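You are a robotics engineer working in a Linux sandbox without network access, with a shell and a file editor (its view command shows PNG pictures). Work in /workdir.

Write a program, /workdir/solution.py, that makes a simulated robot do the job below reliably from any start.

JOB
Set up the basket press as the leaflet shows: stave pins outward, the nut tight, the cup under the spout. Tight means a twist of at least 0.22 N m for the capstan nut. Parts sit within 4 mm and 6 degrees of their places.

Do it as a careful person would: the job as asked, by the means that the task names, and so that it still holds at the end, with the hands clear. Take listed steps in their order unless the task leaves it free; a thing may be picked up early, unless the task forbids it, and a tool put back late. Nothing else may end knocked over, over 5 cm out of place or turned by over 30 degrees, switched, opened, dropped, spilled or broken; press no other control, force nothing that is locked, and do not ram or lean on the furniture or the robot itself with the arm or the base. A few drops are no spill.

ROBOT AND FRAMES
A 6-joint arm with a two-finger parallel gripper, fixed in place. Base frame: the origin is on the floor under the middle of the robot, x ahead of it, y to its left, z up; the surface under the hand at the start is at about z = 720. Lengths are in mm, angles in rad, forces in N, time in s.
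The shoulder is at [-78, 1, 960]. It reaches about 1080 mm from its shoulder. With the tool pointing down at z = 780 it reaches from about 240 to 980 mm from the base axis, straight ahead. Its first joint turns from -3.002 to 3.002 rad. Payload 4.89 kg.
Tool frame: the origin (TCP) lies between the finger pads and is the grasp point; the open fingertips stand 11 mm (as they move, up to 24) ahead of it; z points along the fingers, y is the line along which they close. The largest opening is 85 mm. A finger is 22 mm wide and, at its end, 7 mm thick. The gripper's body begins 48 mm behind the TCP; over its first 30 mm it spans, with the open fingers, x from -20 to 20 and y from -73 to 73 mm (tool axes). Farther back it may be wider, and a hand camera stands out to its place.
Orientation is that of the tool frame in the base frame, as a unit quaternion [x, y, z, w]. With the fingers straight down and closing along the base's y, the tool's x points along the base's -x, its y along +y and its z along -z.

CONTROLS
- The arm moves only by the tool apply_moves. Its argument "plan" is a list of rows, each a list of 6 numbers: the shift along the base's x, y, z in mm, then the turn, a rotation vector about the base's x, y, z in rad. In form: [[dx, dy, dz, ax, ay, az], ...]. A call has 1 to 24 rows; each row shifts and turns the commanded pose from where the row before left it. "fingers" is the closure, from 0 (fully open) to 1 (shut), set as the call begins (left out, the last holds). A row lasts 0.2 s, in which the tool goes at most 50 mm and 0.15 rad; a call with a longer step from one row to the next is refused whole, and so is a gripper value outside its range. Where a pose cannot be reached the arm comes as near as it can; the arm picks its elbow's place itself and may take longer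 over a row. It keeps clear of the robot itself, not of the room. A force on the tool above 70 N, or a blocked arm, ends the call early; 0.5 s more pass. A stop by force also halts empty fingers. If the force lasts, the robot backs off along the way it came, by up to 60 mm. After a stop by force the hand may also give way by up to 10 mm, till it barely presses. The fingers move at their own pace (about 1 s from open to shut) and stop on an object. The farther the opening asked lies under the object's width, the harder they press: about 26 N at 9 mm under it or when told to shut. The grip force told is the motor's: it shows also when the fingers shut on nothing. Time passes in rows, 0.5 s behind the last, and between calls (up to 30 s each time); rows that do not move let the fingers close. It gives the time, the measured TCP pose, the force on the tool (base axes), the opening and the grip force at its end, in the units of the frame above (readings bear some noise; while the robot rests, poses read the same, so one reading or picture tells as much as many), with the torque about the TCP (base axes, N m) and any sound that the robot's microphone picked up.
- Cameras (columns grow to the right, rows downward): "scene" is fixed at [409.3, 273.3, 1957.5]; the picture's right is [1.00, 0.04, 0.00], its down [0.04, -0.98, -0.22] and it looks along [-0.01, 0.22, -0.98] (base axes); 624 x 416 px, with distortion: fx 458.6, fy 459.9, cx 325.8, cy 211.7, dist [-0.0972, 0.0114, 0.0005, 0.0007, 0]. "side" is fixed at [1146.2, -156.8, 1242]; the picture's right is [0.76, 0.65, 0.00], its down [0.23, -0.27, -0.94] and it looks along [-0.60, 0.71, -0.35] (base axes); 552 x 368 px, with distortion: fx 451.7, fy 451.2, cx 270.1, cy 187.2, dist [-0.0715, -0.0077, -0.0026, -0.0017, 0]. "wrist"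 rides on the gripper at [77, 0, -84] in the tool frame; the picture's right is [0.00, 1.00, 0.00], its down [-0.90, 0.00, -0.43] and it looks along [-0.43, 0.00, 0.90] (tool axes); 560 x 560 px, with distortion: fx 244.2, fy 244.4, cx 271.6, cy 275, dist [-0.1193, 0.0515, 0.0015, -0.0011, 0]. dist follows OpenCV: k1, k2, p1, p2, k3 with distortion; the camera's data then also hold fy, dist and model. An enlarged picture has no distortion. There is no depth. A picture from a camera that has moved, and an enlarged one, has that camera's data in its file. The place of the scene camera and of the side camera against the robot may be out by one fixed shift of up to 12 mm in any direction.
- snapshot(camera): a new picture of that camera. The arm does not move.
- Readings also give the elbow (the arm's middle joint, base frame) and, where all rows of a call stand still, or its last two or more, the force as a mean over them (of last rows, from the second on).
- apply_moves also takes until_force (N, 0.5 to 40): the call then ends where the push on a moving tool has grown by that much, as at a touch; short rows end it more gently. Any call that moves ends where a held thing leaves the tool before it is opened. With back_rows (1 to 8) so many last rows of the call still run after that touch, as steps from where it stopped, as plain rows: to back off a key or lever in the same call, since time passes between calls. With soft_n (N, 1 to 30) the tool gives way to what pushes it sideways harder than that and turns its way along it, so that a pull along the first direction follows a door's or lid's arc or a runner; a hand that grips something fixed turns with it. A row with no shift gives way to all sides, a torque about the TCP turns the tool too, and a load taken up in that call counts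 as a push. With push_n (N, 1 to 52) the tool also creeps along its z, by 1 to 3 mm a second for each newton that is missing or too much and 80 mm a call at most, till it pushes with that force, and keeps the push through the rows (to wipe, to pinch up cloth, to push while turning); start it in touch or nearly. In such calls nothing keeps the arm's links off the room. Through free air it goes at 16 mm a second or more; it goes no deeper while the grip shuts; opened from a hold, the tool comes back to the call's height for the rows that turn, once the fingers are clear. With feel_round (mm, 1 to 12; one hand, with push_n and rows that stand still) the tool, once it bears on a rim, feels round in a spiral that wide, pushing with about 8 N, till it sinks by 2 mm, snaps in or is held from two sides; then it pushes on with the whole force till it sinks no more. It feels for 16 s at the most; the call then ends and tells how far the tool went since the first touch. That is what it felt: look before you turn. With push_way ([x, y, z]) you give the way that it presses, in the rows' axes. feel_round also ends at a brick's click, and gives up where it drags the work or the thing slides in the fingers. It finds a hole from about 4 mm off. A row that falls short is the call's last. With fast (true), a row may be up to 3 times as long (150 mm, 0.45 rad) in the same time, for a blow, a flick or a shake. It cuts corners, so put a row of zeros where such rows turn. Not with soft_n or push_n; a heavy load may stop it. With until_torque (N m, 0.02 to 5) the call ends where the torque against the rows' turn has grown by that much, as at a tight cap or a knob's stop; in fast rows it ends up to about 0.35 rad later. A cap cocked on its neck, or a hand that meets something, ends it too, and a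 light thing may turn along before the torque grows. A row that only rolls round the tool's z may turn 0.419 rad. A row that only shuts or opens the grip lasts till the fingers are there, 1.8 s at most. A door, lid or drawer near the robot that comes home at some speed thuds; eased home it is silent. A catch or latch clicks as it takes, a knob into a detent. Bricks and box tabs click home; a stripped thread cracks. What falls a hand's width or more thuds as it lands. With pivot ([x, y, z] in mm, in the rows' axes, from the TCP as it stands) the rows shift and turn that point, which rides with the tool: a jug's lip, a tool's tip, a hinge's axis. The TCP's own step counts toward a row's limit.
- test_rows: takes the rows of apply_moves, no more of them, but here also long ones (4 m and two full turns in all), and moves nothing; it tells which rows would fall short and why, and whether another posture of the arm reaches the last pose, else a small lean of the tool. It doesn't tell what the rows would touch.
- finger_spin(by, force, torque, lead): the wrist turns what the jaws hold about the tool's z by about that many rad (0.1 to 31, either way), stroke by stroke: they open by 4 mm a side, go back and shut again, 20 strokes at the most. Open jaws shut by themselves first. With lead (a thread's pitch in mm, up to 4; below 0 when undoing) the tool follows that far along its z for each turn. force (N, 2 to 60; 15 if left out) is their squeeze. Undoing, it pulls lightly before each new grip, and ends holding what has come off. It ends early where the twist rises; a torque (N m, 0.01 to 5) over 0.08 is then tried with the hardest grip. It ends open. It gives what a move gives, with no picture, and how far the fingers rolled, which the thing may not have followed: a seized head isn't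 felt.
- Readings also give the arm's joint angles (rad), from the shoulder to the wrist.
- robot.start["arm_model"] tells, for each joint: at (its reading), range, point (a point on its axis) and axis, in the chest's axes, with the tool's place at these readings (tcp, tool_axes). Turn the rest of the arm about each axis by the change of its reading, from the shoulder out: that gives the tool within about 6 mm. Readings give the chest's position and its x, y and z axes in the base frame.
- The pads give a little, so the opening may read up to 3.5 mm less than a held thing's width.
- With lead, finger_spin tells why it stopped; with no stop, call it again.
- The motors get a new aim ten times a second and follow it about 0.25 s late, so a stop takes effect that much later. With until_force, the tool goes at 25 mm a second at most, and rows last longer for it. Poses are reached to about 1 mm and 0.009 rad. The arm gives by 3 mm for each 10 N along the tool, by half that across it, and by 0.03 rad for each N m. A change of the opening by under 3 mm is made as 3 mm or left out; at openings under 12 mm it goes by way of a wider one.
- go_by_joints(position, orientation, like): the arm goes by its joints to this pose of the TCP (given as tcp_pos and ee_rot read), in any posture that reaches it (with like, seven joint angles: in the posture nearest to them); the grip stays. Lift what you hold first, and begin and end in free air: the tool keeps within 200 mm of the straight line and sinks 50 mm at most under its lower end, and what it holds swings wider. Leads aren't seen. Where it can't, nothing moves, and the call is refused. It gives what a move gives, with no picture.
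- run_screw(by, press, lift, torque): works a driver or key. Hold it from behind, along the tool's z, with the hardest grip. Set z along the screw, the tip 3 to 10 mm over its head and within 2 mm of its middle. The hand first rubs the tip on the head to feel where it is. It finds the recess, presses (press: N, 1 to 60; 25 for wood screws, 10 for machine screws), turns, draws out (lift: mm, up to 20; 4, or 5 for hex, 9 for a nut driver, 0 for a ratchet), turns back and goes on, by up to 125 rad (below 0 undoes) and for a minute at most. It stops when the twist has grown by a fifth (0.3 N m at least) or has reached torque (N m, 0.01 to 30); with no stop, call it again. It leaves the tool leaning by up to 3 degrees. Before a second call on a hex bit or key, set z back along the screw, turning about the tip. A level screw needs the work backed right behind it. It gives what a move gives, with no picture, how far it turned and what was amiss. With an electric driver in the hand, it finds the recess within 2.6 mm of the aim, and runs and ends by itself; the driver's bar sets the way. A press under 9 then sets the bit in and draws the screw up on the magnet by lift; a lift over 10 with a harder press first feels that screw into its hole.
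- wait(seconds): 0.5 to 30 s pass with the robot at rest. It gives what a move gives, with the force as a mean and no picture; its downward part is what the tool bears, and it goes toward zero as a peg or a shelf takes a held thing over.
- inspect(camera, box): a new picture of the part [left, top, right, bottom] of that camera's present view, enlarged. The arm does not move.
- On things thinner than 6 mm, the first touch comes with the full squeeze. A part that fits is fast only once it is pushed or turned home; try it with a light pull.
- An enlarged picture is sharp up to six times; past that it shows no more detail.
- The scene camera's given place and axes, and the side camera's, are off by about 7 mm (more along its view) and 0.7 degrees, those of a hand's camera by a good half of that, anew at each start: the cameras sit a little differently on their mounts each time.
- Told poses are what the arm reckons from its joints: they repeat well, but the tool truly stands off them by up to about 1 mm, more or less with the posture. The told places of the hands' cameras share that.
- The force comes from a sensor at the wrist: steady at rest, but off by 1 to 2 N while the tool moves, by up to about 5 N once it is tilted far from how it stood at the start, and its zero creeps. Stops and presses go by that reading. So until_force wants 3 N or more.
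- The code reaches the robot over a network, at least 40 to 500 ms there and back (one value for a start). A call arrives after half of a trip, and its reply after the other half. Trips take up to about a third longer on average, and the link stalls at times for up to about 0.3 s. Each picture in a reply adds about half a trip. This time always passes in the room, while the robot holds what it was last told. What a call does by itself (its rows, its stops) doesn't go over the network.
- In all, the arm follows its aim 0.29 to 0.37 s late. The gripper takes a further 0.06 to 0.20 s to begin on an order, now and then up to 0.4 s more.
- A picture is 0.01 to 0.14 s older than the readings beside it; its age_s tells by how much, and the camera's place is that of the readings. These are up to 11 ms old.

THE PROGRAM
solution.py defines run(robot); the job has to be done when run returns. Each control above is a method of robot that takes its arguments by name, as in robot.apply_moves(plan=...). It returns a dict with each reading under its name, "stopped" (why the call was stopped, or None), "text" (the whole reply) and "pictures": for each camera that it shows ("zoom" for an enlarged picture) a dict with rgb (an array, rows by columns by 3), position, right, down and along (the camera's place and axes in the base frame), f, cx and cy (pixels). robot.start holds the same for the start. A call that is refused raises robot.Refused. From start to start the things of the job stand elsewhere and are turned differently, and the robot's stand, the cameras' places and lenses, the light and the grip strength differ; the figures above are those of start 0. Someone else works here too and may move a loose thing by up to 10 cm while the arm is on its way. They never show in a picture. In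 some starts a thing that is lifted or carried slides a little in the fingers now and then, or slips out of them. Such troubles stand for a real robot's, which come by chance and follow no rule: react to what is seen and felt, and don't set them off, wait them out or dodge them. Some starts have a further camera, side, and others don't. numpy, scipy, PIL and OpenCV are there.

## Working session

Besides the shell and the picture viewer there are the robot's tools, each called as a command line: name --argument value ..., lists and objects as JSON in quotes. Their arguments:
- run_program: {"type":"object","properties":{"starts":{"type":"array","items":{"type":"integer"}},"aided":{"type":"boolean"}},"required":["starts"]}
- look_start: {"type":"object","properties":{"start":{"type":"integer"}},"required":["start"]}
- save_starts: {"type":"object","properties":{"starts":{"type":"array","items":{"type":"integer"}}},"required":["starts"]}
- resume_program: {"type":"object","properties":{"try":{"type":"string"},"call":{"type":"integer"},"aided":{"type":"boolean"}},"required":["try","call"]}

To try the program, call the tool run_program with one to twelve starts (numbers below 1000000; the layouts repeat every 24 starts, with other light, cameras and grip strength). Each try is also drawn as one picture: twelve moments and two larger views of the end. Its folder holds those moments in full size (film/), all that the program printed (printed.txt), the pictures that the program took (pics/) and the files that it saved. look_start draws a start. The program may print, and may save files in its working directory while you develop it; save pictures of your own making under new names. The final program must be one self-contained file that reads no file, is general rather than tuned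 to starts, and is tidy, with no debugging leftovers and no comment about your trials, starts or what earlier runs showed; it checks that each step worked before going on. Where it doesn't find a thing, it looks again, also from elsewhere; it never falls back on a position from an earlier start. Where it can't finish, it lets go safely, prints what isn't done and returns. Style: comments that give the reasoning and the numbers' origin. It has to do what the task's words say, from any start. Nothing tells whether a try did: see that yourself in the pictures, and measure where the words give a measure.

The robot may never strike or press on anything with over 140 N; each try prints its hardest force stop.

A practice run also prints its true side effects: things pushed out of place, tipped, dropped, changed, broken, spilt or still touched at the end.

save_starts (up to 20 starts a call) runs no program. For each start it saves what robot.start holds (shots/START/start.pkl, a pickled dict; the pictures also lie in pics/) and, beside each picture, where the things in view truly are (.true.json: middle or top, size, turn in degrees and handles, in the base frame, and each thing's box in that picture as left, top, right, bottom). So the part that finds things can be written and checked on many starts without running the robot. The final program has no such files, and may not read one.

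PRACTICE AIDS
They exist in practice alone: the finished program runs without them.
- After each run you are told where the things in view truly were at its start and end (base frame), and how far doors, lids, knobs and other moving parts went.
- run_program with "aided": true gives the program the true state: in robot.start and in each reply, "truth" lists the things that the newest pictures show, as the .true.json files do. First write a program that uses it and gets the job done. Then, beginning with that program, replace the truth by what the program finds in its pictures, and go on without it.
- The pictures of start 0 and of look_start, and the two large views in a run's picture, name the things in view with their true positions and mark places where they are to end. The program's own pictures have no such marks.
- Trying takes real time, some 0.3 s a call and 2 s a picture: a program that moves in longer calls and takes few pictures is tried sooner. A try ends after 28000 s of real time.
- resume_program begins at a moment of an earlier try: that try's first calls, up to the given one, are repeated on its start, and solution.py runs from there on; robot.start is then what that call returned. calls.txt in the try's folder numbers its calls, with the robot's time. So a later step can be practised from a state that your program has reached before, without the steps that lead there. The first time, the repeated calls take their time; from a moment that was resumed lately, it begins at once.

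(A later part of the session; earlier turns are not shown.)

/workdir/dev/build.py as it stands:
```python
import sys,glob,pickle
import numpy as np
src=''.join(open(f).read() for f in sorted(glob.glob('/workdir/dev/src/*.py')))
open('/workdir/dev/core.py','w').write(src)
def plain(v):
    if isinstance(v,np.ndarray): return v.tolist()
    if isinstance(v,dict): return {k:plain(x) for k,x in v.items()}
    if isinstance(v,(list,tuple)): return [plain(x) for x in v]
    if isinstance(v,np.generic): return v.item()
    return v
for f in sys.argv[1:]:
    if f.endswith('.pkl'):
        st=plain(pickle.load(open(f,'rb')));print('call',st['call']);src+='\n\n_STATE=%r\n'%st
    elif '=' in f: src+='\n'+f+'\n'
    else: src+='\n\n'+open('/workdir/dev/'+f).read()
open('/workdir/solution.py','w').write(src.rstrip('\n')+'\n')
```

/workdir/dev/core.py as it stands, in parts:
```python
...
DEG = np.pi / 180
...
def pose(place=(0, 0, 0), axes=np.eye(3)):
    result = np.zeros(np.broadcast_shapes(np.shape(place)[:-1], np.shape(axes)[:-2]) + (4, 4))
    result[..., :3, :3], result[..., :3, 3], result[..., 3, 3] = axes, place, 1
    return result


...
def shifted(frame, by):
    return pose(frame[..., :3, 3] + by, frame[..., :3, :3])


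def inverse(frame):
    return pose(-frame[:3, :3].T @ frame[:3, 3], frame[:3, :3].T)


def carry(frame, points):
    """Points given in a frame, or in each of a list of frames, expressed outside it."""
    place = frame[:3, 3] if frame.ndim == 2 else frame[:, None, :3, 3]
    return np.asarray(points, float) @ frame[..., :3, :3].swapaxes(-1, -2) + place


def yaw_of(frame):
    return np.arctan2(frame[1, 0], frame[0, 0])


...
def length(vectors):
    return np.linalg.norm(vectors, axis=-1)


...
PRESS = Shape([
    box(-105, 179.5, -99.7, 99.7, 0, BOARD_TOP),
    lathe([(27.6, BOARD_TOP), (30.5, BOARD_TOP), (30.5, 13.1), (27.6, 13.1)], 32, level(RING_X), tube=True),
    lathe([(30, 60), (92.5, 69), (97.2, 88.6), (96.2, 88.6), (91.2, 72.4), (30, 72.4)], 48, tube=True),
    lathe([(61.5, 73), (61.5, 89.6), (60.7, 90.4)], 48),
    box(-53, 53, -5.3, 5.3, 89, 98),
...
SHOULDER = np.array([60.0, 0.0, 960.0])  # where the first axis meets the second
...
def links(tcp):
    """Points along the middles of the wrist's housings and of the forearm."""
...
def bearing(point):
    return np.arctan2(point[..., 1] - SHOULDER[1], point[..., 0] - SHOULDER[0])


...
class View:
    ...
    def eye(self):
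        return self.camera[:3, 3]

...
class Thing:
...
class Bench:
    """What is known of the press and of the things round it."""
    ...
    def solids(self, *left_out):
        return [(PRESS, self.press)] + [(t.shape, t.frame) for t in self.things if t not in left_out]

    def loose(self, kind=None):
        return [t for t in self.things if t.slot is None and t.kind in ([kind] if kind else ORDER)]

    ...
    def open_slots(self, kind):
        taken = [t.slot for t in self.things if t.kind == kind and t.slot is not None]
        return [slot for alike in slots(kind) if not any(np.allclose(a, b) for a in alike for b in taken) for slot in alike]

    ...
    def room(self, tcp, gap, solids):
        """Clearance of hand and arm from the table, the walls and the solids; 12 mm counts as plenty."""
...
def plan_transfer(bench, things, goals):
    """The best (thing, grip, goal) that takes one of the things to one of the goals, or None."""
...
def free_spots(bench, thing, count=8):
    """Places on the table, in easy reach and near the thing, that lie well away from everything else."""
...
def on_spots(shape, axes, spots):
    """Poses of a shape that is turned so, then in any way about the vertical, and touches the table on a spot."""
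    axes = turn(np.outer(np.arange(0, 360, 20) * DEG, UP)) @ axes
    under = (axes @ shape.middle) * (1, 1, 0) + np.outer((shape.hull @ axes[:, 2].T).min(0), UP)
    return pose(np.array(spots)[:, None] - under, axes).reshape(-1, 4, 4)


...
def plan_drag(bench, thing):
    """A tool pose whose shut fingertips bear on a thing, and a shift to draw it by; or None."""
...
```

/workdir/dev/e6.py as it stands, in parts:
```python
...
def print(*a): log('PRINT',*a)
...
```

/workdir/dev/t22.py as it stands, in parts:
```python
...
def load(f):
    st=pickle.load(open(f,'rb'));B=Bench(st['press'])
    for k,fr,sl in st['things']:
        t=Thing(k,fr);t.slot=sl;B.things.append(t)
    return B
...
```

```bash
cd /workdir/dev; python3 build.py; cat > t32.py <<'E'
from t22 import *
B=load('../runs/020_start16/state_0409_stave.pkl');t=B.loose('stave')[0]
tcp,sh=plan_drag(B,t);print(carry(inverse(B.press),tcp[:3,3]),sh)
for p in (tcp,shifted(tcp,sh),pose(carry(B.press,(-65.35,98.91,47)),tcp[:3,:3]),pose(carry(B.press,(-92.41,126.01,35.6)),tcp[:3,:3])):
    L=links(p);d=length(carry(B.press,PRESS.cloud)-L[:,None]);i,j=np.unravel_index(d.argmin(),d.shape)
    print('room %.1f'%B.room(p,0,B.solids(t)),'link',i,carry(inverse(B.press),L[i]),'to',PRESS.cloud[j],'d %.1f'%d.min(),d.min(1).round())
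f=sorted(__import__('glob').glob('../runs/029_start17/state_*hoop.pkl'))[3];B=load(f);t=B.loose('hoop')[0];goals=[B.press@s for s in B.open_slots('hoop')]
print(f,_:=(inverse(B.press)@t.frame)[:3,3],yaw_of(inverse(B.press)@t.frame)/DEG,'bearing',(bearing(t.middle)-yaw_of(B.press))/DEG)
sp=free_spots(B,t);print(carry(inverse(B.press),sp),length(np.array(sp)[:,:2]-SHOULDER[:2]))
trial=Bench(B.press,[x for x in B.things if x is not t])
for s in sp[:3]:
    print([bool(plan_transfer(trial,[Thing('hoop',f)],goals)) for f in on_spots(t.shape,np.eye(3),[s])[:9]])
E
python3 t32.py; grep -a -A3 "push_n" ../runs/028_start16/log.txt | head -1 | cut -c100-500
```

```text
[-65.34  98.78  48.97] [ 0. 40.  0.]
room 3.0 link 3 [  4.53  -5.67 293.78] to [  2.23  -3.34 235.  ] d 58.9 [163. 160. 164.  59.  62.  77.  99. 129.  81. 112. 146. 183. 220. 258. 297.]
room 10.4 link 3 [-17.7   27.54 294.75] to [ -2.23   3.34 235.  ] d 66.3 [191. 192. 201.  66.  81. 103. 128. 159.  83. 103. 131. 164. 199. 236. 273.]
room 1.1 link 3 [  4.53  -5.53 291.82] to [  2.23  -3.34 235.  ] d 56.9 [163. 159. 164.  57.  60.  76.  98. 128.  79. 110. 145. 182. 219. 257. 296.]
room -2.1 link 3 [-16.74  26.26 281.35] to [ -2.23   3.34 235.  ] d 53.7 [186. 187. 196.  54.  71.  95. 121. 154.  73.  95. 125. 159. 195. 232. 270.]
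../runs/029_start17/state_0433_hoop.pkl [395.7   66.42   0.  ] 106.40229035138911 bearing 40.86099539781767
[[ 395.   65.   -0.]
 [ 335.   80.    0.]
 [ 455.   95.   -0.]
 [ 380.    5.   -0.]
 [-550.   80.    0.]
 [-250.  260.    0.]
 [-265.  320.    0.]
 [ 395.  125.   -0.]] [ 968.85  934.62 1034.    918.97  682.11  833.06  891.39 1009.1 ]
[True, True, True, True, False, False, True, True, True]
[True, True, True, True, False, False, True, True, True]
[True, True, False, False, False, False, False, True, True]
0.8 -3.1  5.7] T [0.0, 0.02, 0.0] gap 0.0 the forearm leant on something, up to 48 N | hardest press of base, trunk or arm so far: 46 N
```

```bash
cd /workdir; wc -l dev/src/*.py; ls runs | tail -20
```

```text
    40 dev/src/00_head.py
   165 dev/src/10_geom.py
   131 dev/src/20_models.py
   156 dev/src/30_arm.py
   287 dev/src/40_vision.py
   211 dev/src/45_find.py
   181 dev/src/47_hunt.py
   496 dev/src/50_plan.py
   596 dev/src/60_job.py
  2263 total
020_start12
020_start13
020_start14
020_start15
020_start16
020_start3
020_start6
020_start8
020_start9
021_start15
022_start12
023_start12
024_start1
024_start15
025_start17
025_start9
026_start17
027_start16
028_start16
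029_start17
```

```bash
cd /workdir/dev/src; cat 00_head.py 10_geom.py 20_models.py
```

```text
"""Set up the basket press as the leaflet shows.

Order of work: pulp bags, staves, hoop, half plates, blocks, pressure disc, capstan nut, cup.

Every part is a known rigid shape, so it is found by laying the edges of its model on the wrist
camera's pictures. The press doubles as the target that calibrates that camera. Each part is
looked at before it is taken, in the hand, and once it is in place; a step that failed is redone.

Lengths are in mm, angles in rad, forces in N. A pose is a 4 x 4 matrix. The press frame has its
origin on the table under the spindle, x towards the spout and z up.
"""
import contextlib
import functools
import itertools

import cv2
import numpy as np
from scipy import sparse
from scipy.sparse.csgraph import dijkstra
from scipy.spatial import ConvexHull, KDTree
from scipy.spatial.transform import Rotation

TABLE = 720.0  # height of the table top, from the task
X, Y, Z = np.eye(3)
UP = Z
DEG = np.pi / 180


class Trouble(Exception):
    """A step went wrong; it can be redone after another look."""


class OutOfReach(Trouble):
    """The arm stopped short of a pose without touching anything."""


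class GiveUp(Exception):
    """The job can't be finished."""


# ---------------------------------------------------------------------------------- geometry

def turn(vector):
    return Rotation.from_rotvec(vector).as_matrix()


def turn_between(start, end):
    """Rotation vector, in the outer frame, that takes one pose's axes to another's."""
    return Rotation.from_matrix(end[:3, :3] @ start[:3, :3].T).as_rotvec()


def pose(place=(0, 0, 0), axes=np.eye(3)):
    result = np.zeros(np.broadcast_shapes(np.shape(place)[:-1], np.shape(axes)[:-2]) + (4, 4))
    result[..., :3, :3], result[..., :3, 3], result[..., 3, 3] = axes, place, 1
    return result


def level(x=0.0, y=0.0, z=0.0, yaw=0.0):
    return pose((x, y, z), turn(UP * yaw))


def shifted(frame, by):
    return pose(frame[..., :3, 3] + by, frame[..., :3, :3])


def inverse(frame):
    return pose(-frame[:3, :3].T @ frame[:3, 3], frame[:3, :3].T)


def carry(frame, points):
    """Points given in a frame, or in each of a list of frames, expressed outside it."""
    place = frame[:3, 3] if frame.ndim == 2 else frame[:, None, :3, 3]
    return np.asarray(points, float) @ frame[..., :3, :3].swapaxes(-1, -2) + place


def yaw_of(frame):
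    return np.arctan2(frame[1, 0], frame[0, 0])


def tilt_of(frame):
    """Angle between a part's z and straight up."""
    return np.arccos(np.clip(frame[..., 2, 2], -1, 1))


def lean_of(tcp):
    """Angle between the fingers and straight down."""
    return np.pi - tilt_of(tcp)


def wrap(angle, period=2 * np.pi):
    return (angle + period / 2) % period - period / 2


def length(vectors):
    return np.linalg.norm(vectors, axis=-1)


def unit(vectors):
    return vectors / (length(vectors)[..., None] + 1e-12)


def facing_down(way):
    """The least turn that points a way straight down."""
    return Rotation.align_vectors([-UP], [way])[0].as_matrix()


def thinned(points, spacing):
    """One of the points for each cube of that size."""
    return points[np.unique(np.floor(points / spacing), axis=0, return_index=True)[1]]


def lathe(profile, sides=32, frame=None, tube=False):
    """A solid turned about z from (radius, z) pairs; a tube's profile closes on itself."""
    angles = np.arange(sides) * 2 * np.pi / sides
    rings = np.array([np.c_[r * np.cos(angles), r * np.sin(angles), np.full(sides, z)] for r, z in profile])
    return (rings if frame is None else carry(frame, rings)), tube


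def box(x0, x1, y0, y1, z0, z1, frame=None):
    rings = np.array([[(x0, y0, z), (x1, y0, z), (x1, y1, z), (x0, y1, z)] for z in (z0, z1)], float)
    return (rings if frame is None else carry(frame, rings)), False


def half_round(profile, chord):
    """A turned solid, cut off flat at y = chord."""
    rings = []
    for r, z in profile:
        angles = np.linspace(np.arcsin(chord / r), np.pi - np.arcsin(chord / r), 13)
        rings.append(np.c_[r * np.cos(angles), r * np.sin(angles), np.full(13, z)])
    return np.array(rings), False


class Shape:
    """Surface made of solids (stacks of rings): triangles, points on its edges and on its faces."""

    def __init__(self, solids, spacing=3.0, middle=None):
        self.solids, triangles, edges = solids, [], []
        for rings, tube in solids:
            count, sides, _ = rings.shape
            corners = rings.reshape(-1, 3)
            faces = [[k * sides + i, k * sides + (i + 1) % sides,
                      (k + 1) % count * sides + (i + 1) % sides, (k + 1) % count * sides + i]
                     for k in range(count if tube else count - 1) for i in range(sides)]
            if not tube:
                faces += [list(range(sides))[::-1], list(range((count - 1) * sides, count * sides))]
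            normals = {}
            for face in faces:
                outline = corners[face]
                normal = unit(np.cross(outline, np.roll(outline, -1, 0)).sum(0))
                triangles += [outline[[0, i, i + 1]] for i in range(1, len(face) - 1)]
                for ends in zip(face, face[1:] + face[:1]):
                    normals.setdefault(tuple(sorted(ends)), []).append(normal)
            edges += [(corners[a], corners[b], *pair) for (a, b), pair in normals.items()]
        self.triangles = np.array(triangles)
        corners = self.triangles.reshape(-1, 3)
        self.middle = (corners.min(0) + corners.max(0)) / 2 if middle is None else np.array(middle, float)
        self.radius = length(corners - self.middle).max()
        self.hull = corners[ConvexHull(corners).vertices]
        self._sample_edges(np.array(edges), spacing)
        self._sample_faces()

    def fine(self):
        """The same shape with its edge points closer together, for close-ups."""
        return Shape(self.solids, 1.0, self.middle)

    def _sample_edges(self, edges, spacing):
        spans = edges[:, 1] - edges[:, 0]
        counts = np.maximum(1, np.round(length(spans) / spacing)).astype(int)
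        which = np.repeat(np.arange(len(edges)), counts)
        along = np.concatenate([(np.arange(n) + 0.5) / n for n in counts])
        self.edge = edges[which, 0] + spans[which] * along[:, None]
        self.tangent = unit(spans[which])
        self.beside = edges[which, 2:]  # normals of the two faces that meet there
        self.crease = (self.beside[:, 0] * self.beside[:, 1]).sum(1) < 0.8  # bent by over 37 degrees

    def _sample_faces(self):
        a, b, c = self.triangles.transpose(1, 0, 2)
        normals = np.cross(b - a, c - a)
        area = np.cumsum(length(normals) / 2)
        which = np.searchsorted(area, np.arange(8.0, area[-1], 16.0))  # a point for each 4 x 4 mm
        # Steps by the plastic number's inverse powers spread points evenly over a square.
        mix = np.outer(np.arange(len(which)), [0.7549, 0.5698]) % 1
        mix = np.where(mix.sum(1, keepdims=True) > 1, 1 - mix, mix)
        self.face = a[which] + mix[:, :1] * (b - a)[which] + mix[:, 1:] * (c - a)[which]
        self.normal = unit(normals[which])
        self.cloud = np.r_[self.face, self.edge[self.crease]]
        self.arms = np.sqrt(self.face.var(0).sum() - self.face.var(0))  # how far out its points lie from each axis


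def hidden(points, eye, triangles):
    """Which points a triangle hides from the eye (the Moeller-Trumbore test, all against all)."""
    if not len(triangles) or not len(points):
        return np.zeros(len(points), bool)
    rays = (points - eye).astype(np.float32)
    first, second = triangles[:, 1] - triangles[:, 0], triangles[:, 2] - triangles[:, 0]
    offset = eye - triangles[:, 0]
    facing = (np.cross(first, second) * offset).sum(1) > 0
    first, second, offset = (v[facing].astype(np.float32) for v in (first, second, offset))
    across = np.cross(offset, first)
    scale = rays @ np.cross(second, first).T
    u, v = rays @ np.cross(second, offset).T, rays @ across.T
    return ((u >= 0) & (v >= 0) & (u + v <= scale) & ((second * across).sum(1) < 0.999 * scale)).any(1)


# ------------------------------------------------------------------------------------ shapes
# All sizes were measured by fitting these models to enlarged pictures of the real things.
# Heights count from the table, or from a part's underside.

BOARD_TOP = 12.0
TRAY_FLOOR = 72.0  # the staves stand on it
STEEL_FLOOR = 90.0  # the bags lie on it; the pockets' walls end at the same height
SPINDLE_TOP = 235.0
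RING_X = 132.7  # middle of the brass ring that marks the cup's place
POCKETS = (18 + 36 * np.arange(10)) * DEG
POCKET_RADIUS = 67.1  # midway between the steel floor's edge (61.6) and a pocket's back (72.8)

ALONG_X = pose(axes=turn([0, np.pi / 2, 0]))
ALONG_Y = pose(axes=turn([-np.pi / 2, 0, 0]))

PRESS = Shape([
    box(-105, 179.5, -99.7, 99.7, 0, BOARD_TOP),
    lathe([(27.6, BOARD_TOP), (30.5, BOARD_TOP), (30.5, 13.1), (27.6, 13.1)], 32, level(RING_X), tube=True),
    lathe([(30, 60), (92.5, 69), (97.2, 88.6), (96.2, 88.6), (91.2, 72.4), (30, 72.4)], 48, tube=True),
    lathe([(61.5, 73), (61.5, 89.6), (60.7, 90.4)], 48),
    box(-53, 53, -5.3, 5.3, 89, 98),
    lathe([(6, 98), (6, SPINDLE_TOP - 5.2), (4.1, SPINDLE_TOP)], 16),
    box(92, 120.2, -15.5, 15.5, 69, 73),
    box(94, 120.2, 13.5, 15.5, 73, 84.3),
    box(94, 120.2, -15.5, -13.5, 73, 84.3),
    *[box(72.8, 76.4, -19.3, 19.3, 72.4, 90.3, level(yaw=a)) for a in POCKETS]], 5.0, (0, 0, STEEL_FLOOR))

STAVE = [(np.array([[(-16.8, -5, z), (16.8, -5, z), (16.8, y, z), (-16.8, y, z)]
                    for y, z in ((5, 0), (5, 92.7), (2, 98))], float), False),  # tapered at the top
         lathe([(3.5, 5), (3.5, 12)], 10, level(z=68.7) @ ALONG_Y)]
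HOOP = [lathe([(78.3, 0), (78.3, 17.5), (75.8, 17.5), (75.8, 0)], 48, tube=True),
        box(78.3, 101.5, -6.2, 6.2, 0, 18.2), box(-101.5, -78.3, -6.2, 6.2, 0, 18.2)]
NUT_ARM = [(4.9, 16), (4.9, 42), (7.9, 45), (7.9, 53), (5.4, 56)]

SHAPES = {
    # Bag and half plate have their origin on the spindle's axis, as they lie in the press.
    "bag": Shape([half_round([(54, 0), (57.5, 7), (57.5, 39), (56.5, 46.8)], 9.3)]),
    # The pin is on the stave's +y side.
    "stave": Shape(STAVE, middle=(0, 0, 49)),
    "hoop": Shape(HOOP, 4.0),
    "plate": Shape([half_round([(58.4, 0), (58.4, 12.1)], 8.3), box(-39.7, 39.7, 20.4, 35.9, 12.1, 28.1)]),
    "block": Shape([box(-44.9, 44.9, -12.9, 12.9, 0, 30.2)]),
    "disc": Shape([lathe([(30, 0), (30, 7), (15.5, 9), (15.5, 18.5), (14, 20), (6.9, 20), (6.9, 0)], tube=True)]),
    "nut": Shape([lathe([(16, 0), (16, 25), (14, 27), (6.3, 27), (6.3, 0)], tube=True),
                  *[lathe(NUT_ARM, 16, level(z=17, yaw=a) @ ALONG_X) for a in (0, np.pi)]], 2.5),
    "cup": Shape([lathe([(24, 0), (27.7, 41.8), (24.5, 41.8), (21, 4), (1, 4), (1, 0)], tube=True)]),
    # These two are only kept clear of. The leaflet leans back by 27 degrees.
    "rack": Shape([box(-98, 98, -30.7, 30.7, 0, 18.5)], 5.0),
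    "leaflet": Shape([box(-212, 212, 0, 1, 0, 300, pose(axes=turn([-27 * DEG, 0, 0])))], 8.0),
}
PIN, STAVE_BODY, LUGS = Shape(STAVE[1:], 1.5), Shape(STAVE[:1]), Shape(HOOP[1:], 2.0)
COUNTS = {"leaflet": 1, "rack": 2, "hoop": 1, "plate": 2, "bag": 2, "block": 2, "disc": 1, "cup": 1, "nut": 1, "stave": 10}

ROUND = [turn(UP * a)[:, 0] for a in np.arange(0, 180, 15) * DEG]
# The ways, in a part's frame, that point down when it rests on the table other than upright.
RESTS = {"bag": [-Y], "stave": [-Y, X, -X, (0, 1, -0.102)], "hoop": [], "plate": [-Y, Z], "block": [Y, -Y],
         "disc": [Z], "nut": [Y, -Y, Z], "cup": [Z, *(side * way - 0.088 * Z for way in ROUND[::2] for side in (-1, 1))]}

# Colours as log(R / B) and log(R B / G G), less the table's own, which cancels the camera's cast:
# the middle of each kind's range in these two measures, then half the range's width.
# The hoop has no colour of its own: it mirrors what is round it.
TINTS = {"stave": (1.12, -0.07, 0.30, 0.15), "bag": (0.53, -0.06, 0.14, 0.08), "plate": (0.73, -0.06, 0.20, 0.09),
         "block": (0.76, 0.11, 0.32, 0.10), "rack": (0.79, 0.14, 0.25, 0.08),
         "disc": (0.24, 0.08, 0.14, 0.10), "cup": (0.36, 0.0, 0.15, 0.08), "nut": (1.15, -0.32, 0.55, 0.22),
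         "leaflet": (0.36, 0.03, 0.15, 0.10), "pin": (1.1, -0.5, 0.7, 0.3), "table": (0.0, 0.0, 0.10, 0.08)}

# The bench that the press is screwed to, in the press frame: least and greatest x, then y.
# Walls rise behind it and at its -x end, and the corner at the other end is kept for a jug.
BENCH = (-700.0, 700.0, -235.0, 480.0)
JUG_CORNER = (510.0, 330.0, 260.0)  # x and y beyond which, and z under which, the hand doesn't go


# -------------------------------------------------------------------------------------- hand

CAMERA = pose((77, 0, -84), np.array([[0, 1, 0], [-0.9028, 0, -0.4299], [-0.4299, 0, 0.9028]]).T)
FULL_GAP = 85.0


def tip_reach(gap):
    """How far the fingertips stand ahead of the TCP: they swing on links 57 mm long."""
    return 10.5 + 57.15 * (np.sqrt(1 - (gap / 114.3 - 0.086) ** 2) - 0.752)


class Hand:
    """The gripper at one opening, as convex pieces in the tool frame (measured from side views)."""

    def __init__(self, gap):
        half, tip = gap / 2, tip_reach(gap)
        elbow = np.array([63.5 + 8 * gap / FULL_GAP, -62 - 32 * gap / FULL_GAP])
        outlines = [  # half width in x, and outline in (y, z), of one finger's pieces
            (11, [(half, tip), (half + 7, tip), (half + 7, tip - 38), (half, tip - 38)]),
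            (8.5, [(half + 7, tip - 6), (half + 13.5, tip - 6), (half + 13.5, tip - 38), (half + 7, tip - 38)]),
            (14, [(half + 8, tip - 37), (half + 29, tip - 41), (half + 33, tip - 47), elbow, elbow - (4, 11), (30, -92)]),
            (19.5, [(half, tip - 39), (half + 14, tip - 39), (22, -85), (5, -80)])]
        pieces = [np.array([(x, side * y, z) for y, z in outline for x in (-width, width)])
                  for side in (-1, 1) for width, outline in outlines]
        palm = ((8, 22, -48), (20, 27, -54), (20, 42, -75), (20, 42, -92))
        pieces += [np.array([(a * x, b * y, z) for x, y, z in palm for a in (-1, 1) for b in (-1, 1)])]
        pieces += [solid[0].reshape(-1, 3) for solid in (
            lathe([(41, -92), (41, -180)], 8), lathe([(50, -180), (50, -290)], 8),
            box(-55, -30, -18, 18, -119, -79),  # connector
            box(-15, 15, -15, 15, -29, -2, CAMERA), box(35, 72, -6, 6, -128, -103))]  # camera and its bracket
        self.corners = np.concatenate(pieces)
        self.hull = self.corners[ConvexHull(self.corners).vertices]
        self.planes, triangles = [], []
        for piece in pieces:
            hull = ConvexHull(piece)
            self.planes.append(np.unique(hull.equations.round(4), axis=0))
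            for face, plane in zip(piece[hull.simplices], hull.equations):
                outward = np.cross(face[1] - face[0], face[2] - face[0]) @ plane[:3] > 0
                triangles.append(face if outward else face[::-1])
        self.triangles = np.array(triangles)

    def skin(self):
        """Points about 10 mm apart on the hand's surface."""
        mix = np.array([(a, b, 12 - a - b) for a in range(13) for b in range(13 - a)]) / 12
        return np.r_[self.corners, thinned((mix @ self.triangles).reshape(-1, 3), 12.0)]

    def distance(self, points):
        """Least distance of points (tool frame) from the hand, never too great; below 0 inside it."""
        if not len(points):
            return np.inf
        return min((points @ planes[:, :3].T + planes[:, 3]).max(1).min() for planes in self.planes)


@functools.lru_cache(maxsize=None)
def hand_at(gap):
    return Hand(gap)
```

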